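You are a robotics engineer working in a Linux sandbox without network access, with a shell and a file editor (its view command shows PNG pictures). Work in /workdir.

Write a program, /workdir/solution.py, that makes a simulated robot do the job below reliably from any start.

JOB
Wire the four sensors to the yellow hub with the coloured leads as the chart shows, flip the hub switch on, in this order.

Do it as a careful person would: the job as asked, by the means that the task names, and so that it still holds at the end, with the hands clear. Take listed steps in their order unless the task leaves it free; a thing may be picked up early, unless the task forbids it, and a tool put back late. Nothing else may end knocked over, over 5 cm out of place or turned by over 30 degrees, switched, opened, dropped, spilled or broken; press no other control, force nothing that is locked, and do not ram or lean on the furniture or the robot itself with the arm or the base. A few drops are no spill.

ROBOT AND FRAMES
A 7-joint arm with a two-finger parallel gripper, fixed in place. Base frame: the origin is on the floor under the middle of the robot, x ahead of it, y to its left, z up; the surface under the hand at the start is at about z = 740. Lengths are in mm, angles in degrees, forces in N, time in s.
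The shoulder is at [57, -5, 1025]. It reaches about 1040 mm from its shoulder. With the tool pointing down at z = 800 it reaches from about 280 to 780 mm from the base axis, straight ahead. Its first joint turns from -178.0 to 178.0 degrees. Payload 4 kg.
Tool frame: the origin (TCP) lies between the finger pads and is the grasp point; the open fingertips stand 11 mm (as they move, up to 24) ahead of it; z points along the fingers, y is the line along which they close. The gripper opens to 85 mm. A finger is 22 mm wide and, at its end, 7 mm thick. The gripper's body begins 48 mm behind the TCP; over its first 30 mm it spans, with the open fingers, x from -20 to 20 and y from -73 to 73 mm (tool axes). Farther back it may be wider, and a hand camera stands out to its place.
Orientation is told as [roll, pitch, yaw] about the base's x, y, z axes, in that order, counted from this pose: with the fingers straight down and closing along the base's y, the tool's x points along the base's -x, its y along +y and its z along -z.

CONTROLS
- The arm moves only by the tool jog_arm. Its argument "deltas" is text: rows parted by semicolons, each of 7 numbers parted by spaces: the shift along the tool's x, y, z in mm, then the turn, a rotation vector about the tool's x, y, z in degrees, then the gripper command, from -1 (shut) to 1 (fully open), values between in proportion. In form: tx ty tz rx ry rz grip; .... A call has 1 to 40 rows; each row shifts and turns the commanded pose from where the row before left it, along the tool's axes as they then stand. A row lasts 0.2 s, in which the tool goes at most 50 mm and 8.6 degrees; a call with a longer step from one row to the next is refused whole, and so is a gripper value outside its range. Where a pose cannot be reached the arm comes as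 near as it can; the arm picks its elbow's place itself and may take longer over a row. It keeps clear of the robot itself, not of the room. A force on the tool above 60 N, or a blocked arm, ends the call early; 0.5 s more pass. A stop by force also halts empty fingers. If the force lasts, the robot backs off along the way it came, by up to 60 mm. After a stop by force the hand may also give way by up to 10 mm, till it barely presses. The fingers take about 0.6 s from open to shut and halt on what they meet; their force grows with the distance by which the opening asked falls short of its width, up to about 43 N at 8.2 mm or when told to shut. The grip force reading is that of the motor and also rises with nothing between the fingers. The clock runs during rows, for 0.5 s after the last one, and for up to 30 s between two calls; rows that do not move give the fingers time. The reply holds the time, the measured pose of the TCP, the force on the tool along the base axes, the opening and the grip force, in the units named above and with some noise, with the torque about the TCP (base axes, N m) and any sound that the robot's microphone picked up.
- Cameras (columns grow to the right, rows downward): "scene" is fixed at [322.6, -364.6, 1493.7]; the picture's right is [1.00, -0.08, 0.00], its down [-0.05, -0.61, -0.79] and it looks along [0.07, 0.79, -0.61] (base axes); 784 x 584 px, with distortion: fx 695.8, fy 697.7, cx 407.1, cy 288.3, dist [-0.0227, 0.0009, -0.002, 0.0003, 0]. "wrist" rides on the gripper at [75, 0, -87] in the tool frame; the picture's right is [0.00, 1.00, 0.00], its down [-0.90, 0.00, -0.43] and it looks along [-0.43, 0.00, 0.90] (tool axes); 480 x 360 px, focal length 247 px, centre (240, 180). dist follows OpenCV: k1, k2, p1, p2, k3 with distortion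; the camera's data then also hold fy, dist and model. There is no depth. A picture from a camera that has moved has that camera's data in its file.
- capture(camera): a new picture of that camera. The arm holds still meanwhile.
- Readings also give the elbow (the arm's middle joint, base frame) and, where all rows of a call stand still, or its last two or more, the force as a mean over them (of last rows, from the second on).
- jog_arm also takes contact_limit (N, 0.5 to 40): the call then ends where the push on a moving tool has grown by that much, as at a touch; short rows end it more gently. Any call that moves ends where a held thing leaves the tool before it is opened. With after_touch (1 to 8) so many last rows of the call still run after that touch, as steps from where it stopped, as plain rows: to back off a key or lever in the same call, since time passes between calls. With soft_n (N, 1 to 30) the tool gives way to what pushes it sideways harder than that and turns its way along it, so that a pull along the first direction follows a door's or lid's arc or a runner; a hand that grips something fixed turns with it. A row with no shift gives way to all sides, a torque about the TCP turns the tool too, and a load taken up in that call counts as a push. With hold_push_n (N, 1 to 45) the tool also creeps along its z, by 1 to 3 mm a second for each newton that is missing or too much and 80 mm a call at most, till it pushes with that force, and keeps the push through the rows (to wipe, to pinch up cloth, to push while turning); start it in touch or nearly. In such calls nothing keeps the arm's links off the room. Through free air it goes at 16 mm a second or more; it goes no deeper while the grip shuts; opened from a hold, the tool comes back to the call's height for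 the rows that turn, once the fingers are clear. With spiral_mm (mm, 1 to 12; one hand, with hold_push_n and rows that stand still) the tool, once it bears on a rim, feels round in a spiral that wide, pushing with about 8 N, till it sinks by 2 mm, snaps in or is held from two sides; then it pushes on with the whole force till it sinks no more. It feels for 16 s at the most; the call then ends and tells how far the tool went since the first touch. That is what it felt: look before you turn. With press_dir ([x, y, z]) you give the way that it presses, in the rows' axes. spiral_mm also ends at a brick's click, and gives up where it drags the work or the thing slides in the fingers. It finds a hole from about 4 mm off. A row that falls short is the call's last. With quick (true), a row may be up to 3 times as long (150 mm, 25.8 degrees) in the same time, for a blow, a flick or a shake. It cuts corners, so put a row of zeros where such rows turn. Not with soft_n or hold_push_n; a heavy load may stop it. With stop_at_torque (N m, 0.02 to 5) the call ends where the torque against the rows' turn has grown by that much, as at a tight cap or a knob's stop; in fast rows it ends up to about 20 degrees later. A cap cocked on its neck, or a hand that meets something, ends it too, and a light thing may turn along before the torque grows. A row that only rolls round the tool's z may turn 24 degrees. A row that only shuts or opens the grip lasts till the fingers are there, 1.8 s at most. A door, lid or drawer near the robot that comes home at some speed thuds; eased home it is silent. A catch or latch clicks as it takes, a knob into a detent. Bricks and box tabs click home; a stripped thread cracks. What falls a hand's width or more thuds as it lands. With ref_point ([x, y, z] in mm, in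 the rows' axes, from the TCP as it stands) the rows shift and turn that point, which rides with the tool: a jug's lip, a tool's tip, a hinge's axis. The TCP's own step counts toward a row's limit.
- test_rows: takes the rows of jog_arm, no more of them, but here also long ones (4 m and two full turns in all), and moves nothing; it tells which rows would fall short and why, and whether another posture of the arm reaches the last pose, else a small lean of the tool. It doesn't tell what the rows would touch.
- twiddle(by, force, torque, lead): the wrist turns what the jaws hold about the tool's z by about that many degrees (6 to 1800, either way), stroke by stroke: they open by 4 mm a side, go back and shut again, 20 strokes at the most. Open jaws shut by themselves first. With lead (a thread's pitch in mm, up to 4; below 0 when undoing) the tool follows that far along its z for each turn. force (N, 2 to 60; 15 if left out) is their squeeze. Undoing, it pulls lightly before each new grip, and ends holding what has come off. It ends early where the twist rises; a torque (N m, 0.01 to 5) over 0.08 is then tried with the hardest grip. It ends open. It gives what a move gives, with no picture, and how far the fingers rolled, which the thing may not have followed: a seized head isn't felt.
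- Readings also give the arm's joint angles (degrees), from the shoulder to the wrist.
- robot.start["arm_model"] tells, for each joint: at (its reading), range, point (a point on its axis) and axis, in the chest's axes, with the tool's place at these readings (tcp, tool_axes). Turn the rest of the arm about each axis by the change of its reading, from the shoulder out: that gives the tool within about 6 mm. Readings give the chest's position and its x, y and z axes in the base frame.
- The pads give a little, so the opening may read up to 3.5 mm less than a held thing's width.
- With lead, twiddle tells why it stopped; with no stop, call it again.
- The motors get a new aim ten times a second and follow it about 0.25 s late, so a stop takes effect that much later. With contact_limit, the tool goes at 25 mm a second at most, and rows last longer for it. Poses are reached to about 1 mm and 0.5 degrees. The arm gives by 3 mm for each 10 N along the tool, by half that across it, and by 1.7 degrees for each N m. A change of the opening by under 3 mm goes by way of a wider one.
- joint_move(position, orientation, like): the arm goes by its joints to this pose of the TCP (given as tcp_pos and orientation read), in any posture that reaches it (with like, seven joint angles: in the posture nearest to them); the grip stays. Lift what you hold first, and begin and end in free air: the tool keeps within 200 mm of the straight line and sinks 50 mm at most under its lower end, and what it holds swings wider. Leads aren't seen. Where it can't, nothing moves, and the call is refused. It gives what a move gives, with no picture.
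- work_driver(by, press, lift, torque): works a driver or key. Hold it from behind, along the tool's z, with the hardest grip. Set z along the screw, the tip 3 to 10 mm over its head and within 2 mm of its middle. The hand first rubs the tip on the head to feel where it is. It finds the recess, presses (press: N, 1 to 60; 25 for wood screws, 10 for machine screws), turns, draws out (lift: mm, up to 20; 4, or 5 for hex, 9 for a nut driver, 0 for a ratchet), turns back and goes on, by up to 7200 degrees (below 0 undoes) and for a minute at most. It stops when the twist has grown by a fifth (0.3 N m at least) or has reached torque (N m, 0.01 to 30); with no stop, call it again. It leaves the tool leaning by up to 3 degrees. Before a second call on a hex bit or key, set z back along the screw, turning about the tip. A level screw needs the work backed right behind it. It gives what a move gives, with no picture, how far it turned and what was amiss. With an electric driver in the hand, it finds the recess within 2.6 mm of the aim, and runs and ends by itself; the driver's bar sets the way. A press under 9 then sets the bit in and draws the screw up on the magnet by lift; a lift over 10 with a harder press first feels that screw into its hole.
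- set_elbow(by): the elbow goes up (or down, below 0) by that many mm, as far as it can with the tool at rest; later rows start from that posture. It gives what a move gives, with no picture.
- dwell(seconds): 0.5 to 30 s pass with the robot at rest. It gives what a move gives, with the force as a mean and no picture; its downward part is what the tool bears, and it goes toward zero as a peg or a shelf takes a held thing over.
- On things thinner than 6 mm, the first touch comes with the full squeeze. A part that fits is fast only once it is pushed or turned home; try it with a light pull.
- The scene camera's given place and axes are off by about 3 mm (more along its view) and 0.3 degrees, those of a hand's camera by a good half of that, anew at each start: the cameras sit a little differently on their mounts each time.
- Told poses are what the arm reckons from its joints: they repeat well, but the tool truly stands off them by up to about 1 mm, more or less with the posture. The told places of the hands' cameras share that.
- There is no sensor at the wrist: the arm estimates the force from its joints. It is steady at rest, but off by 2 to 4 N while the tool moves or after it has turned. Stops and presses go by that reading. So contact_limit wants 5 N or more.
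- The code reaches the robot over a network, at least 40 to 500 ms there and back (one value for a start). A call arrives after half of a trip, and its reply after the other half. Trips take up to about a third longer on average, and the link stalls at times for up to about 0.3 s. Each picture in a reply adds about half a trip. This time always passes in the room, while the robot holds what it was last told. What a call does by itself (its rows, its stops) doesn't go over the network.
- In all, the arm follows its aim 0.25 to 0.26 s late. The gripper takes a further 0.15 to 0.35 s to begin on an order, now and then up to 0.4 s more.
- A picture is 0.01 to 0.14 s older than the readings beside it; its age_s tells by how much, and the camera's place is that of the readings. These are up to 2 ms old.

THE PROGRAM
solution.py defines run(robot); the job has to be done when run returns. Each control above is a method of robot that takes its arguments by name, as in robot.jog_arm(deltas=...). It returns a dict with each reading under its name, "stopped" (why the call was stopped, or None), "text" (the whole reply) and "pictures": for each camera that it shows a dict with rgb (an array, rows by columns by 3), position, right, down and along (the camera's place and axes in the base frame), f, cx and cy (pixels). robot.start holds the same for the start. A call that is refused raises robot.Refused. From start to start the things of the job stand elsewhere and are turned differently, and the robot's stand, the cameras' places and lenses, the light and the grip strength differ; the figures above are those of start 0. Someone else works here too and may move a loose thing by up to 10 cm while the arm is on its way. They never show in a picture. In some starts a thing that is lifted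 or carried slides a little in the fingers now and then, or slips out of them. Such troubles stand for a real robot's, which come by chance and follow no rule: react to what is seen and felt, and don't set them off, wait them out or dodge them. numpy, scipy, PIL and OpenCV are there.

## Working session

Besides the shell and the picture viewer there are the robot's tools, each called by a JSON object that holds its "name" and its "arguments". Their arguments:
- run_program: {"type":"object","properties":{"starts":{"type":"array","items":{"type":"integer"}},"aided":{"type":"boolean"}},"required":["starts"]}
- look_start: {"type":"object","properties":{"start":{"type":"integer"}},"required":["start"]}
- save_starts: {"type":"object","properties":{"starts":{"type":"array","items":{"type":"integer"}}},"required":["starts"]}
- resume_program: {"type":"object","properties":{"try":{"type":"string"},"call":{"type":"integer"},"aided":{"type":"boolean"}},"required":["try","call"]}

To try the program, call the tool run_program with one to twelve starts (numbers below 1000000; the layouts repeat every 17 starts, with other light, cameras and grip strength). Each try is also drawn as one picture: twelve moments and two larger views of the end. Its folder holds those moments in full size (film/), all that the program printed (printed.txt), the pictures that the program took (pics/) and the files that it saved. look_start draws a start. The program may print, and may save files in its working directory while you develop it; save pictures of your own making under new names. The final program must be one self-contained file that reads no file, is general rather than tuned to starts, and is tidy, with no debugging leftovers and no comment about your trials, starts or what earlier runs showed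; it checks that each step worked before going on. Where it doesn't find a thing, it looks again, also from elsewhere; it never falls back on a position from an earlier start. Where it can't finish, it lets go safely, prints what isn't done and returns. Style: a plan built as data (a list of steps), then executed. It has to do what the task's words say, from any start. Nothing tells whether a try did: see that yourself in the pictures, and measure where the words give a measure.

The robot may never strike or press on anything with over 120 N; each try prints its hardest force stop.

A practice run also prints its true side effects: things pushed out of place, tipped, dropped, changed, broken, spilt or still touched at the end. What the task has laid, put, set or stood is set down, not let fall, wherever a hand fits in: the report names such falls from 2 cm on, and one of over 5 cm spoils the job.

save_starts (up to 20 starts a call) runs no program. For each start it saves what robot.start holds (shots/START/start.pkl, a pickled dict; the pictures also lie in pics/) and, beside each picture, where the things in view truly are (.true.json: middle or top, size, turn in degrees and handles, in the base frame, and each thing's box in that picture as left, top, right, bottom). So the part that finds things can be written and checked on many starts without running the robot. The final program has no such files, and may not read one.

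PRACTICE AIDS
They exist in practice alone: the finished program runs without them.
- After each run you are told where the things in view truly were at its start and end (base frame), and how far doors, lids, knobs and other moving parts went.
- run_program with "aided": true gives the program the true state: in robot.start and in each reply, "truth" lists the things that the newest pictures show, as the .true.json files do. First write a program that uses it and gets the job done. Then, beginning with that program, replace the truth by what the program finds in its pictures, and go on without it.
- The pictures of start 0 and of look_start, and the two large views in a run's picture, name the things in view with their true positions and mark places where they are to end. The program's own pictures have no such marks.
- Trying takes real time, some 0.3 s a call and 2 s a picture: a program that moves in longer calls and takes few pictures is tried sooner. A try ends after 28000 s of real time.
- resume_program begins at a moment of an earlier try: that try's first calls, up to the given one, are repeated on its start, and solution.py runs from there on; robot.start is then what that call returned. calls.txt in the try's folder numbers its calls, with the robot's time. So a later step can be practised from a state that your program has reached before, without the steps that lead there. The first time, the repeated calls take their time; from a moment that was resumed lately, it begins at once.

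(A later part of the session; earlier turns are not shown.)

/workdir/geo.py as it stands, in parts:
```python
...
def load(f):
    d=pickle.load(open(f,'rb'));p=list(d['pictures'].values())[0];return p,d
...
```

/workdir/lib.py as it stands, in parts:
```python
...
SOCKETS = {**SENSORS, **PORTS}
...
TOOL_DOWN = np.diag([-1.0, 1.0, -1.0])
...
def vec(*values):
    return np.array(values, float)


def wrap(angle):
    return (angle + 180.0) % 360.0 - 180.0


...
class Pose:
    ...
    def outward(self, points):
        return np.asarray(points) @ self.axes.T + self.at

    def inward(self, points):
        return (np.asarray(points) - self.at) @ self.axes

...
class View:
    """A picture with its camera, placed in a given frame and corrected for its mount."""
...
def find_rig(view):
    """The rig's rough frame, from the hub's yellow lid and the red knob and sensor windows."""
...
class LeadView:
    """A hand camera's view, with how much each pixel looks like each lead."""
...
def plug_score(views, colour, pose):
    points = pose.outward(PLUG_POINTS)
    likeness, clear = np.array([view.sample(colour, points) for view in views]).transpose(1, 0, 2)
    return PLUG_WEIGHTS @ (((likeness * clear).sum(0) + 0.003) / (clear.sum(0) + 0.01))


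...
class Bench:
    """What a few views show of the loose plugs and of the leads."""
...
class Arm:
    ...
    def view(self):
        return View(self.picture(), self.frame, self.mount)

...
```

View /workdir/v/a.png

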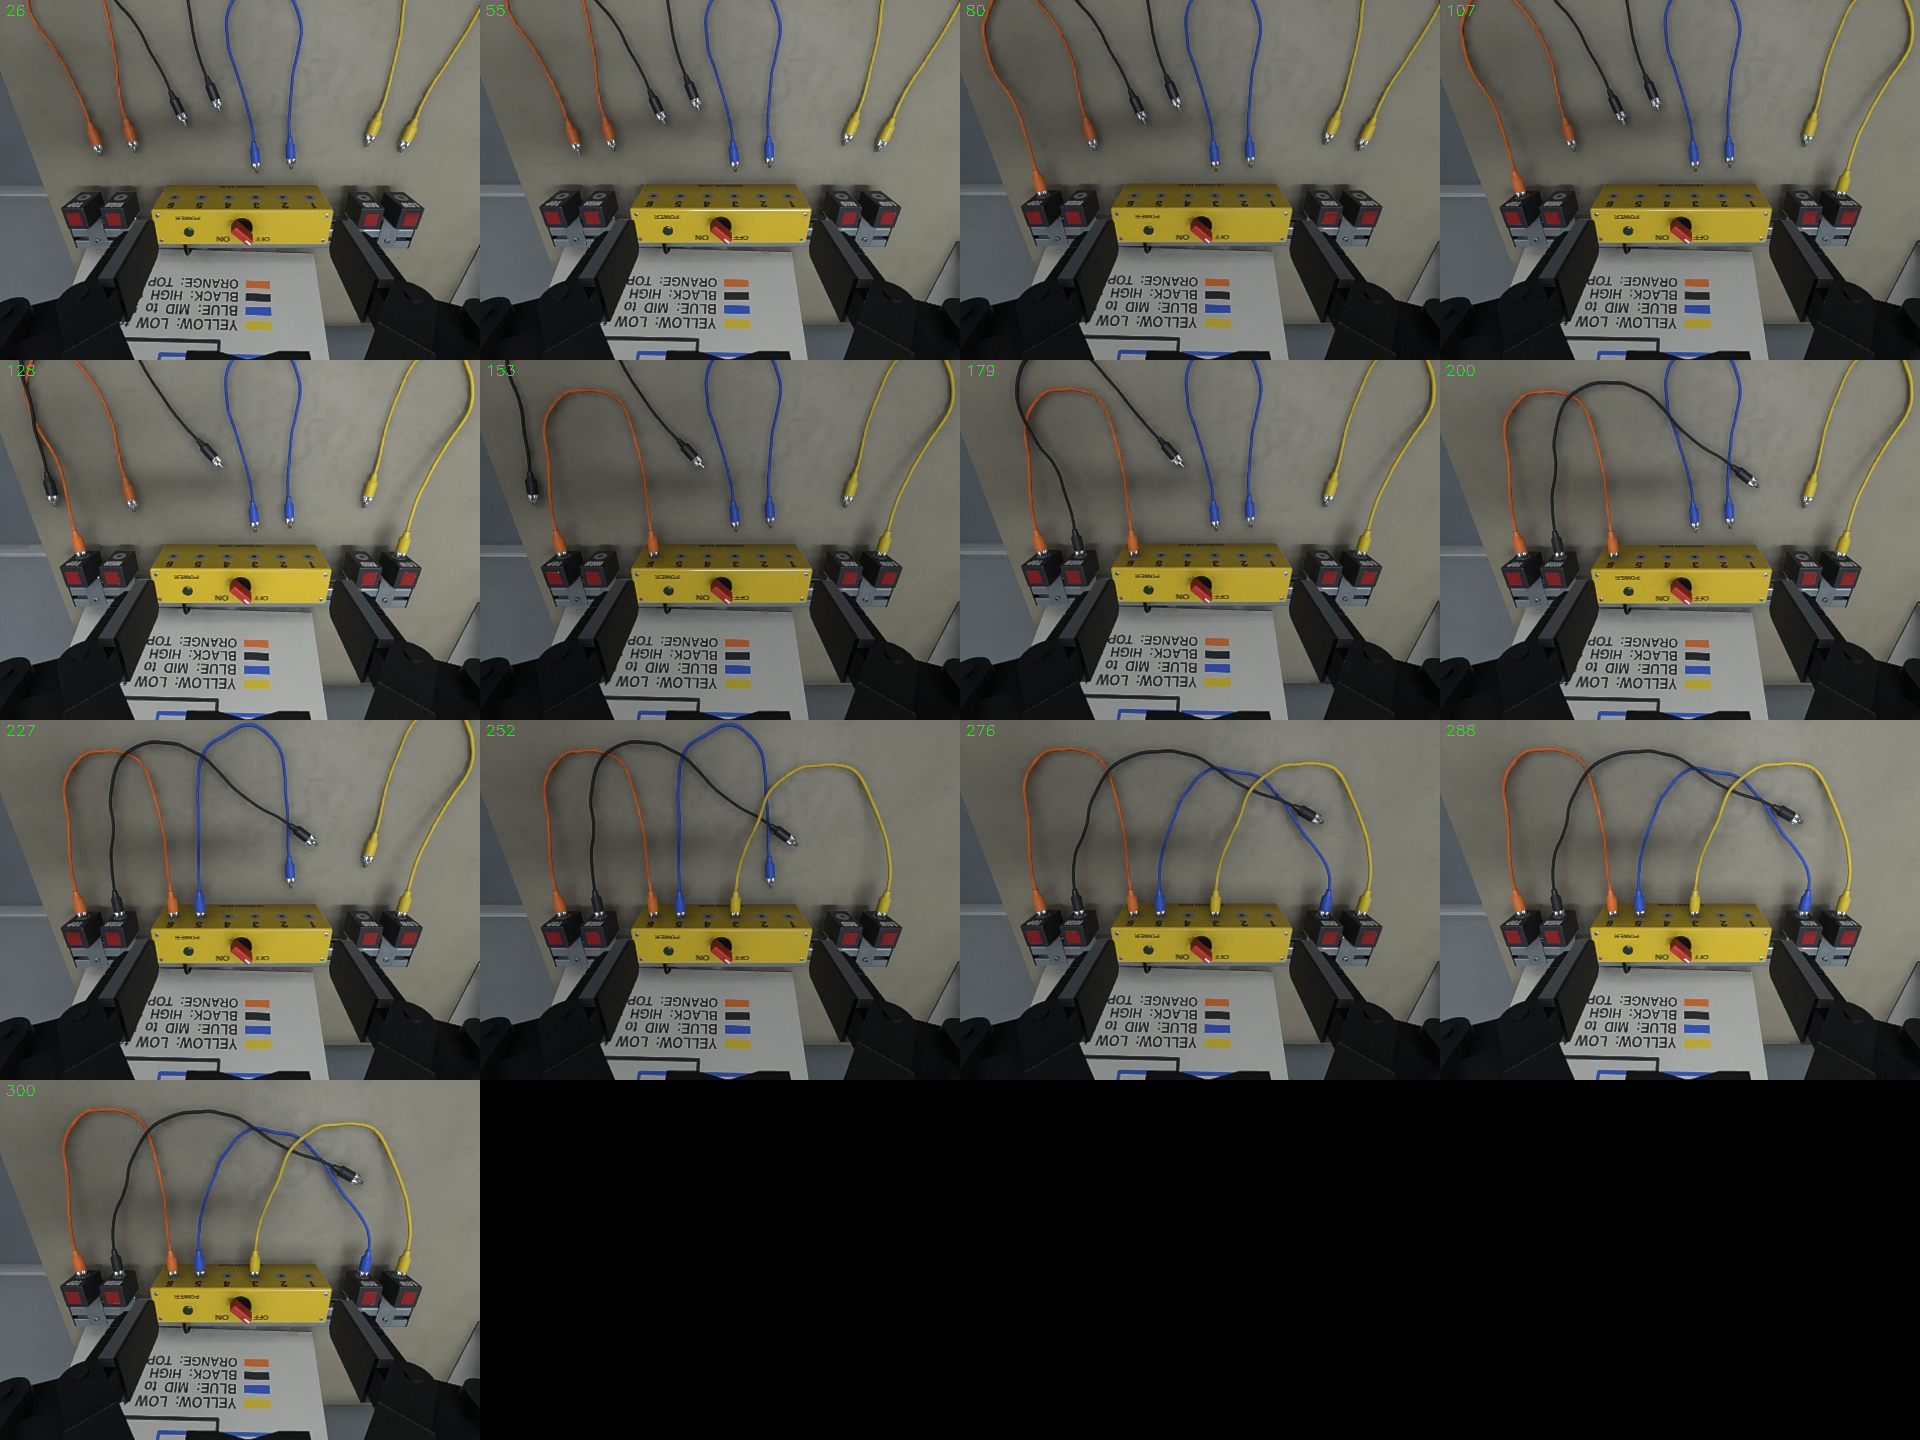

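View /workdir/v/b.png

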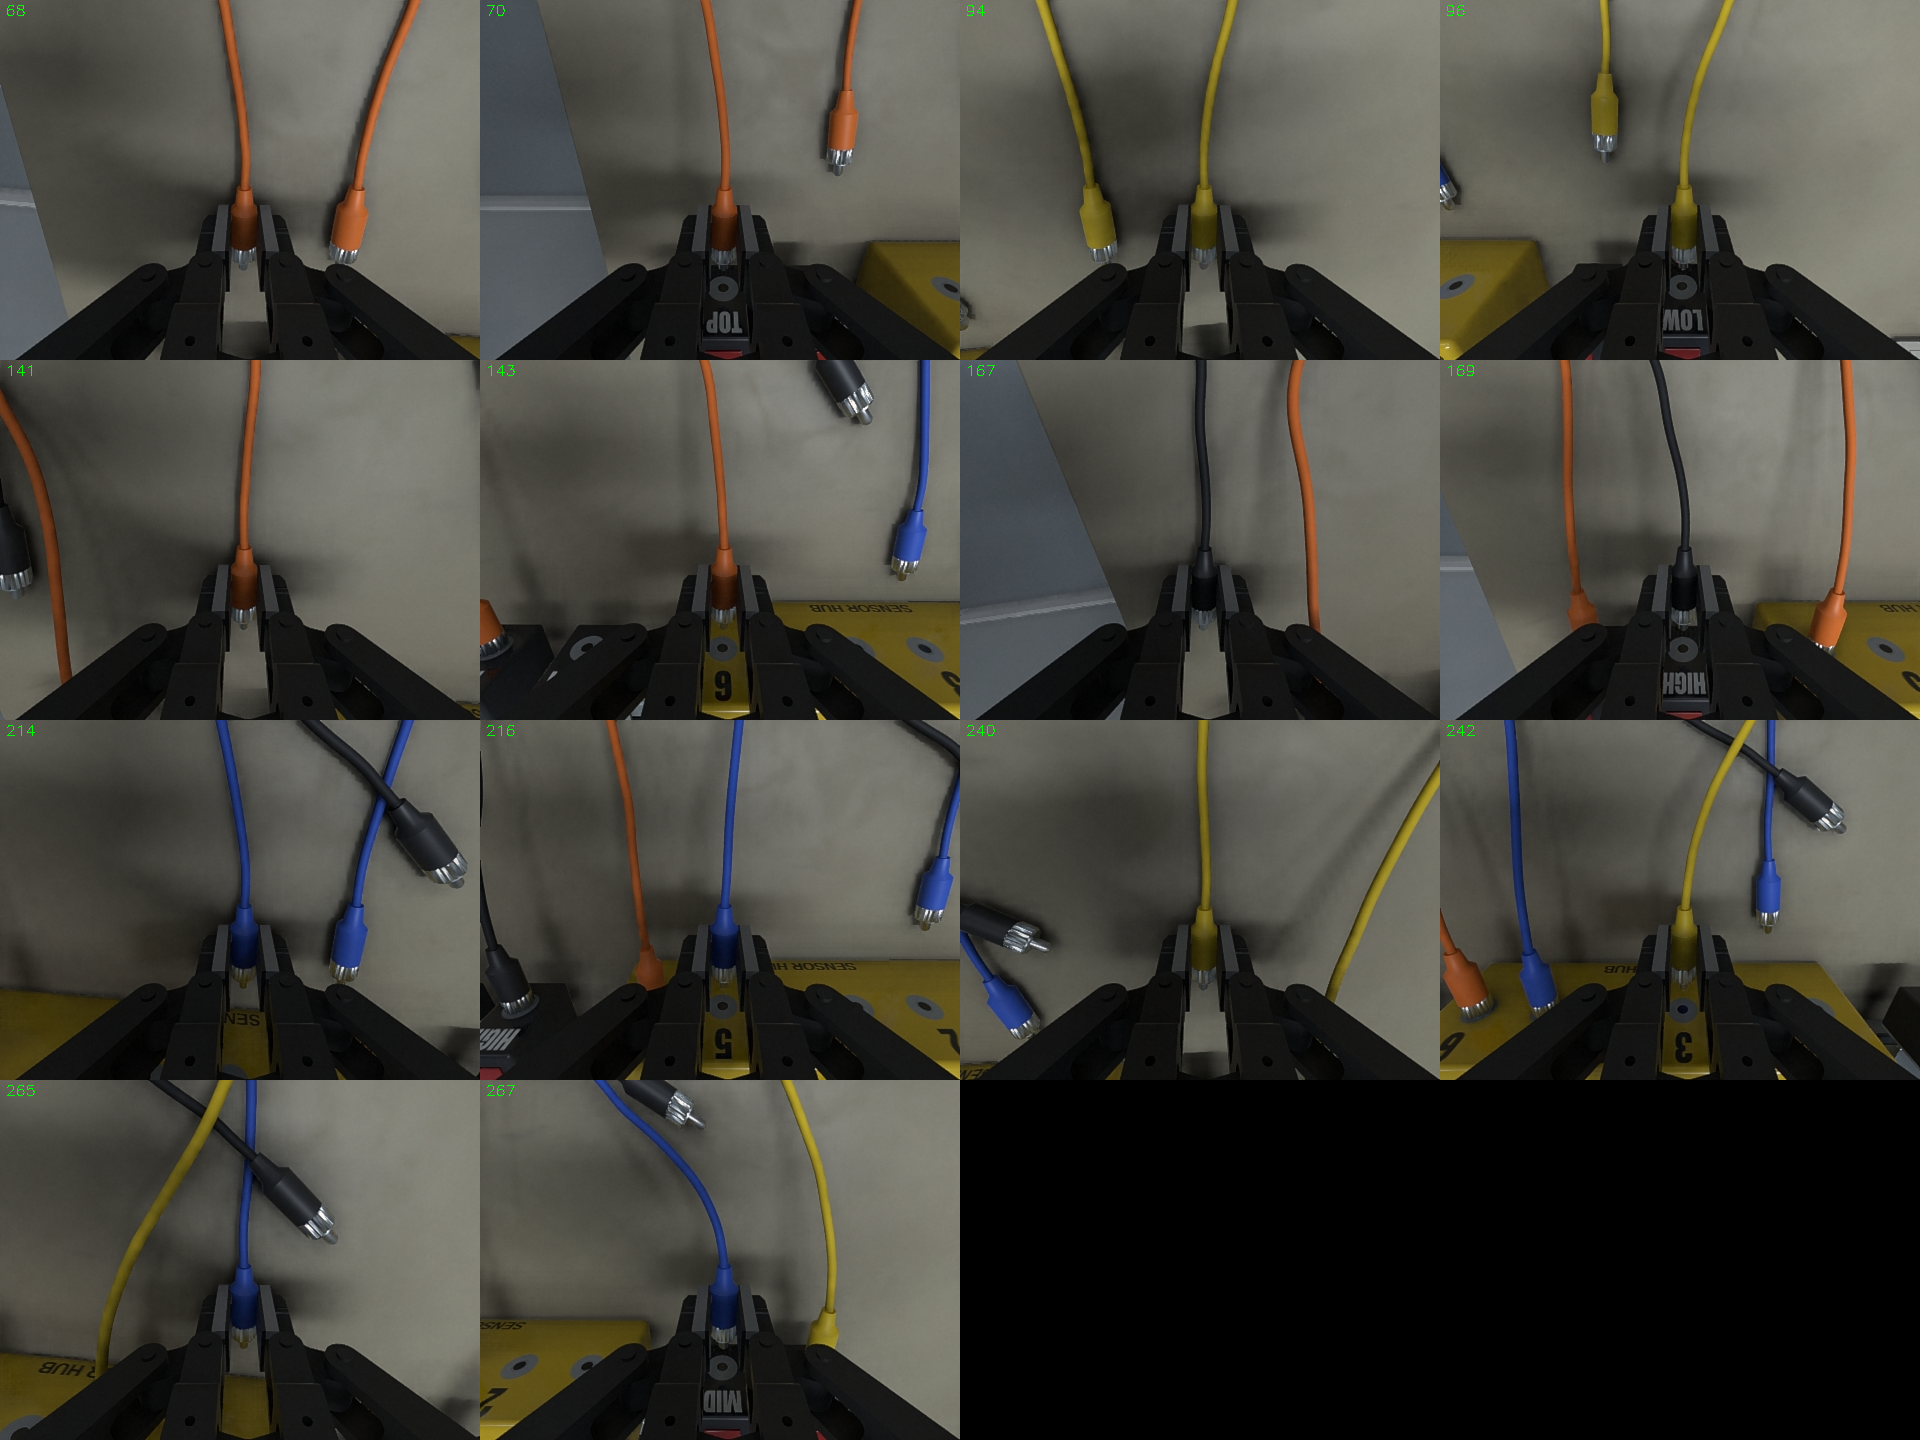

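```bash
cd /workdir && ls shots/0 shots/0/pics; python3 -c "
import json;d=json.load(open('shots/0/pics/000_scene.true.json'));print(type(d)); 
for t in (d if isinstance(d,list) else d['things']): print(t)
" | cut -c1-260 | head -30; cat t4.py | head -40
```

```text
shots/0:
pics
start.pkl

shots/0/pics:
000_scene.json
000_scene.png
000_scene.true.json
000_wrist.json
000_wrist.png
000_wrist.true.json
<class 'dict'>
{'name': 'yellow lead', 'centre': [115.0, 454.0, 743.0], 'corners': [[71.0, 386.0, 742.0], [216.0, 492.0, 747.0], [185.0, 536.0, 747.0], [36.0, 444.0, 742.0]], 'top_z': 747.0, 'box': [176, 318, 296, 392]}
{'name': 'yellow plug', 'centre': [204.0, 549.0, 747.0], 'size': [14.0, 14.0, 52.0], 'yaw': -55.0, 'tilt': 90, 'foot_top_z': [740.0, 754.0], 'box': [277, 305, 304, 321]}
{'name': 'yellow plug', 'centre': [236.0, 505.0, 747.0], 'size': [14.0, 14.0, 52.0], 'yaw': -55.0, 'tilt': 90, 'foot_top_z': [740.0, 754.0], 'box': [294, 321, 323, 337]}
{'name': 'black lead', 'centre': [332.0, 182.0, 743.0], 'corners': [[273.0, 131.0, 742.0], [334.0, 103.0, 742.0], [403.0, 264.0, 747.0], [354.0, 287.0, 747.0]], 'top_z': 747.0, 'box': [328, 427, 428, 554]}
{'name': 'black plug', 'centre': [364.0, 308.0, 747.0], 'size': [14.0, 14.0, 52.0], 'yaw': -25.0, 'tilt': 90, 'foot_top_z': [740.0, 754.0], 'box': [387, 401, 405, 429]}
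{'name': 'black plug', 'centre': [413.0, 285.0, 747.0], 'size': [14.0, 14.0, 52.0], 'yaw': -25.0, 'tilt': 90, 'foot_top_z': [740.0, 754.0], 'box': [424, 411, 440, 440]}
{'name': 'orange lead', 'centre': [436.0, 142.0, 743.0], 'corners': [[363.0, 110.0, 742.0], [418.0, 65.0, 742.0], [521.0, 208.0, 747.0], [479.0, 242.0, 747.0]], 'top_z': 747.0, 'box': [406, 445, 521, 575]}
{'name': 'orange plug', 'centre': [494.0, 260.0, 747.0], 'size': [14.0, 14.0, 52.0], 'yaw': -39.0, 'tilt': 90, 'foot_top_z': [740.0, 754.0], 'box': [482, 422, 503, 449]}
{'name': 'orange plug', 'centre': [536.0, 226.0, 747.0], 'size': [14.0, 14.0, 52.0], 'yaw': -39.0, 'tilt': 90, 'foot_top_z': [740.0, 754.0], 'box': [518, 438, 538, 467]}
{'name': 'blue lead', 'centre': [287.0, 331.0, 743.0], 'corners': [[215.0, 293.0, 742.0], [269.0, 251.0, 742.0], [372.0, 397.0, 747.0], [329.0, 430.0, 747.0]], 'top_z': 747.0, 'box': [289, 357, 398, 456]}
{'name': 'blue plug', 'centre': [344.0, 448.0, 747.0], 'size': [14.0, 14.0, 52.0], 'yaw': -38.0, 'tilt': 90, 'foot_top_z': [740.0, 754.0], 'box': [366, 339, 387, 359]}
{'name': 'blue plug', 'centre': [386.0, 415.0, 747.0], 'size': [14.0, 14.0, 52.0], 'yaw': -38.0, 'tilt': 90, 'foot_top_z': [740.0, 754.0], 'box': [395, 351, 416, 373]}
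{'name': 'hub switch', 'centre': [454.0, 454.0, 831.0], 'handles': [[454.0, 454.0, 836.0]], 'moves': 'turns', 'axis': [0.0, 0.0, -1.0], 'pivot': [454.0, 454.0, 820.0], 'now': 0.0, 'shut_open': [0.0, 90.0], 'box': [438, 287, 457, 312]}
import lib,pickle,json,numpy as np,time,glob
from lib import *
np.set_printoptions(suppress=True,linewidth=200,precision=1)
MT=Pose(vec(75,0,-87.5),np.array([[0,1,0],[-.9026,0,-.4305],[-.4305,0,.9026]]).T)
def hand_of(p,fr): return View(p,fr).camera@MT.inverse()
COL={'yellow':(0,255,255),'blue':(255,80,0),'black':(255,255,255),'orange':(0,110,255)}
def paint(lv):
    im=sum(lv.likeness[c][...,None]*COL[c] for c in COL)
    return np.clip(im*lv.clear[...,None]+(1-lv.clear[...,None])*(lv.view.rgb[:,:,::-1]*.7+(0,50,0)),0,255).astype(np.uint8)
if __name__=='__main__':
  ims=[]
  for f in sorted(glob.glob('runs/008*/survey.pkl')):
    P,Q,at,ax,T=pickle.load(open(f,'rb'))
    fr,m=calibrate(P[1:9],Pose(at,ax))
    print(f[5:16],[read_wiring(View(p,fr,m))=={'yellow': ('LOW', '3'), 'blue': ('MID', '5'), 'black': ('HIGH', '2'), 'orange': ('TOP', '6')} for p in P[10:13]])
    t0=time.time()
    V=[LeadView(View(p,fr,m),hand_of(p,fr),85) for p in P[13:16]]
    ims.append(paint(V[1]))
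    for c in COLOURS:
        tp=[(fr.inward(t['centre']),t['yaw']+90-np.degrees(np.arctan2(fr.axes[1,0],fr.axes[0,0]))) for t in T if t['name']==c+' plug']
        o=[]
        for p in find_plugs(V,c):
            t=min(tp,key=lambda t:np.linalg.norm(t[0]-p.at));o.append(f'{p.quality:.2f}{-p.pose.inward(t[0])} {wrap(p.yaw-t[1]):.0f} {p.pitch:.0f}')
        cl=trace_lead(V,c)
        print('   ',c,' | '.join(o),len(cl),np.percentile(cl[:,2],[50,80,95,99]))
  print(time.time()-t0)
  cv2.imwrite('v/a.png',np.vstack([np.hstack(ims[:3]),np.hstack(ims[3:])]))
```

```bash
cd /workdir && cat > rec.py <<'E'
import pickle,cv2,numpy as np
from lib import *
np.set_printoptions(suppress=True,linewidth=200,precision=1)
COL={'yellow':(0,220,255),'blue':(255,80,0),'black':(0,0,0),'orange':(0,110,255)}
class Rec:
    def __init__(s,run):
        s.R=pickle.load(open(run+'/rec.pkl','rb')); s.V={r['n']:r for r in s.R if r['kind']=='view'}
        s.S={r['ns'][0]:r for r in s.R if r['kind']=='scan'}
    def lv(s,n):
        r=s.V[n]; pic={**r['pic'],'rgb':cv2.imdecode(r['pic']['rgb'],1)}
        return LeadView(View(pic,Pose(*r['frame']),Pose(*r['mount'])),Pose(*r['hand']),r['width'])
    def bench(s,n): return Bench([s.lv(k) for k in s.S[n]['ns']],s.S[n]['seated'])
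    def truth(s,n):
        r=s.V[n]; f=Pose(*r['frame']); h=np.degrees(np.arctan2(f.axes[1,0],f.axes[0,0]))
        return [(t['name'].split()[0],f.inward(t['centre']),wrap(t['yaw']+90-h),t.get('tilt')) for t in r['truth'] or [] if t['name'].endswith(' plug')]
def paint(lv):
    im=sum(lv.likeness[c][...,None]*(COL[c] if c!='black' else (255,255,255)) for c in COL)
    return np.clip(im*lv.clear[...,None]+(1-lv.clear[...,None])*(lv.view.rgb[:,:,::-1]*.7+(0,50,0)),0,255).astype(np.uint8)
E
cat > t6.py <<'E'
from rec import *
import json
L={}
for s in range(17):
    st=pickle.load(open(f'shots/{s}/start.pkl','rb'))
    f=find_rig(View(st['pictures']['scene'])); h=np.degrees(np.arctan2(f.axes[1,0],f.axes[0,0]))
    P={}
    for ss in (s,s+17):
      for cam in ('scene','wrist'):
        for t in json.load(open(f'shots/{ss}/pics/000_{cam}.true.json'))['things']:
            if t['name'].endswith(' plug'):
                p=f.inward(t['centre'])
                if not any(np.linalg.norm(p[:2]-q[:2])<4 for q in P): P[tuple(p[:2])]=(t['name'].split()[0],wrap(t['yaw']+90-h))
    L[s]=[(P[k][0],k[0],k[1],P[k][1]) for k in sorted(P,key=lambda k:-k[1])]
    print(s,' '.join(f"{c[:3]}({x:.0f},{y:.0f},{a:.0f})" for c,x,y,a in L[s]))
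pickle.dump(L,open('layouts.pkl','wb'))
r=Rec('runs/009_start0'); b=r.bench(274)
for sock,c in r.S[274]['seated'].items():
    P=b.leads[c]; y=SOCKETS[sock]; o=[]
    for x in range(-70,-220,-15):
        q=P[(abs(P[:,0]-x)<4)&(abs(P[:,1]-y)<25)]
        if len(q): y=np.median(q[:,1]); o.append(f'{x}:{y-SOCKETS[sock]:.0f}/{np.median(q[:,2]):.0f}')
    print(sock,c,' '.join(o))
E
python3 t6.py
```

```text
0 yel(-112,242,-10) yel(-121,188,-10) blu(-85,72,7) blu(-79,19,7) bla(-170,-41,20) bla(-152,-92,20) ora(-112,-167,6) ora(-107,-221,6)
1 yel(-25,279,-21) yel(-45,228,-21) blu(-83,94,7) blu(-70,44,1) bla(-161,-20,0) bla(-126,-86,-5) ora(-122,-203,26) ora(-98,-251,26)
2 yel(-53,206,-26) yel(-76,157,-26) blu(-109,98,23) blu(-88,49,23) bla(-88,-65,9) bla(-80,-119,9) ora(-201,-148,8) ora(-193,-201,8)
3 yel(-183,169,-14) blu(-59,135,-1) yel(-197,118,-18) blu(-118,76,4) bla(-80,-27,-35) bla(-108,-75,-35) ora(-135,-208,-2) ora(-136,-261,-2)
4 yel(-72,287,5) yel(-46,227,10) blu(-75,150,-34) blu(-108,108,-33) bla(-157,-21,21) bla(-140,-71,15) ora(-105,-138,-34) ora(-134,-183,-31)
5 yel(-186,182,29) yel(-160,134,28) blu(-67,94,-1) blu(-67,40,-1) bla(-117,-83,4) bla(-113,-137,4) ora(-42,-213,4) ora(-38,-267,4)
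6 yel(-86,241,8) yel(-79,188,8) blu(-168,57,25) blu(-146,12,24) bla(-100,-67,-7) bla(-107,-120,-7) ora(-107,-202,30) ora(-79,-249,30)
7 yel(-49,239,6) yel(-44,186,6) blu(-165,91,14) blu(-153,38,13) bla(-67,-37,-5) bla(-66,-89,-9) ora(-179,-144,-16) ora(-193,-193,-22)
8 yel(-39,274,-17) yel(-55,222,-17) blu(-100,132,-27) blu(-125,84,-27) bla(-116,-23,2) bla(-114,-76,2) ora(-119,-128,25) ora(-96,-177,25)
9 yel(-189,208,-11) yel(-198,155,-12) blu(-88,129,-17) blu(-103,77,-17) bla(-86,0,13) bla(-74,-52,13) ora(-152,-147,4) ora(-149,-201,4)
10 yel(-112,210,8) yel(-121,163,5) blu(-76,42,-27) blu(-102,-5,-29) bla(-111,-53,13) bla(-100,-107,13) ora(-96,-192,2) ora(-94,-246,2)
11 yel(-57,220,-9) yel(-67,167,-9) blu(-105,63,6) blu(-99,10,6) bla(-121,-69,6) bla(-115,-123,6) ora(-49,-212,24) ora(-26,-261,24)
12 yel(-207,184,-36) yel(-239,139,-36) blu(-129,96,12) blu(-119,43,12) bla(-145,-39,1) bla(-144,-93,1) ora(-196,-159,-10) ora(-205,-212,-10)
13 yel(-152,260,20) yel(-134,209,20) blu(-103,55,19) blu(-86,4,19) bla(-163,-9,30) bla(-137,-56,30) ora(-148,-175,18) ora(-131,-226,18)
14 yel(-121,209,-19) yel(-139,157,-19) blu(-95,79,28) blu(-70,32,28) bla(-140,-18,-13) bla(-153,-71,-13) ora(-182,-120,9) ora(-173,-173,9)
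15 yel(-146,218,-9) yel(-157,169,-4) blu(-89,143,-37) blu(-122,99,-37) bla(-119,-17,-24) bla(-141,-67,-24) ora(-57,-180,-17) ora(-74,-232,-17)
16 yel(-184,187,20) yel(-166,136,19) blu(-109,87,-17) blu(-125,36,-17) bla(-89,-59,-27) bla(-114,-107,-27) ora(-86,-191,5) ora(-82,-246,5)
TOP orange -70:0/46 -85:1/46 -100:1/42 -115:1/38 -130:2/34 -145:4/29 -160:4/24 -175:3/20 -190:3/16 -205:5/11
LOW yellow -70:-1/47 -85:-2/46 -100:-3/41 -115:-7/38 -130:-11/34 -145:-16/29 -160:-23/24 -175:-31/20 -190:-39/14 -205:-48/10
6 orange -70:-0/46 -85:-1/44 -100:-2/41 -115:-2/36 -130:-3/32 -145:-5/28 -160:-8/23 -175:-11/17 -190:-14/12 -205:-18/10
HIGH black -70:1/46 -85:2/44 -100:4/41 -115:8/38 -130:15/34 -145:23/29 -160:29/25 -175:32/22 -190:40/17 -205:50/12
5 blue -70:1/47 -85:2/45 -100:3/41 -115:6/38 -130:10/34 -145:15/28 -160:22/23 -175:28/18 -190:37/12 -205:49/8
3 yellow -70:0/47 -85:2/46 -100:4/42 -115:8/40 -130:15/35 -145:22/30 -160:29/26 -175:35/20 -190:40/16 -205:53/10
MID blue -70:-1/48 -85:-3/47 -100:-7/42 -115:-17/35 -130:-29/28 -145:-43/22 -160:-53/14 -175:-63/10 -190:-78/5 -205:-93/4
```

```bash
cd /workdir && cat > t7.py <<'E'
from rec import *
import sys
r=Rec(sys.argv[1]); ims=[]
for n,v in r.V.items():
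    if v['width']<20:
        lv=r.lv(n); hand=Pose(*v['hand'])
        c,at,yaw,tilt=min(r.truth(n),key=lambda t:np.linalg.norm(t[1]-hand.outward(18*Z)))
        h=hand.inward(at)
        xs=np.arange(-20,20,.25)
        sc=[plug_score([lv],c,hand@Pose(vec(x,0,18.3),TOOL_DOWN)) for x in xs]
        print(n,c,h,xs[np.argmax(sc)],round(max(sc),2))
        ims.append(paint(lv)[120:330,140:340])
while len(ims)%8: ims.append(ims[0]*0)
cv2.imwrite('v/a.png',np.vstack([np.hstack(ims[i:i+8]) for i in range(0,len(ims),8)]))
E
python3 t7.py runs/009_start0
```

```text
68 orange [-3.6  0.3 18.1] -4.25 0.7
70 orange [-4.4 -0.4 17.8] -4.5 0.71
94 yellow [-3.5  0.9 19. ] -3.75 0.73
96 yellow [-4.1  0.2 19. ] -4.25 0.73
141 orange [-4.1 -0.1 18.4] -3.75 0.71
143 orange [-3.8  0.2 18.5] 3.5 0.54
167 black [-4.2  0.2 18. ] -6.0 0.67
169 black [-4.5 -0.4 18.4] -5.5 0.7
214 blue [-3.5  0.6 18.4] -3.75 0.73
216 blue [-3.5 -0.  18.1] 4.0 0.54
240 yellow [-3.7  0.5 18. ] -5.5 0.73
242 yellow [-3.7 -0.2 18.4] 1.5 0.53
265 blue [-3.6  0.2 18.3] -4.0 0.73
267 blue [-3.1  0.1 18.8] -3.5 0.72
```

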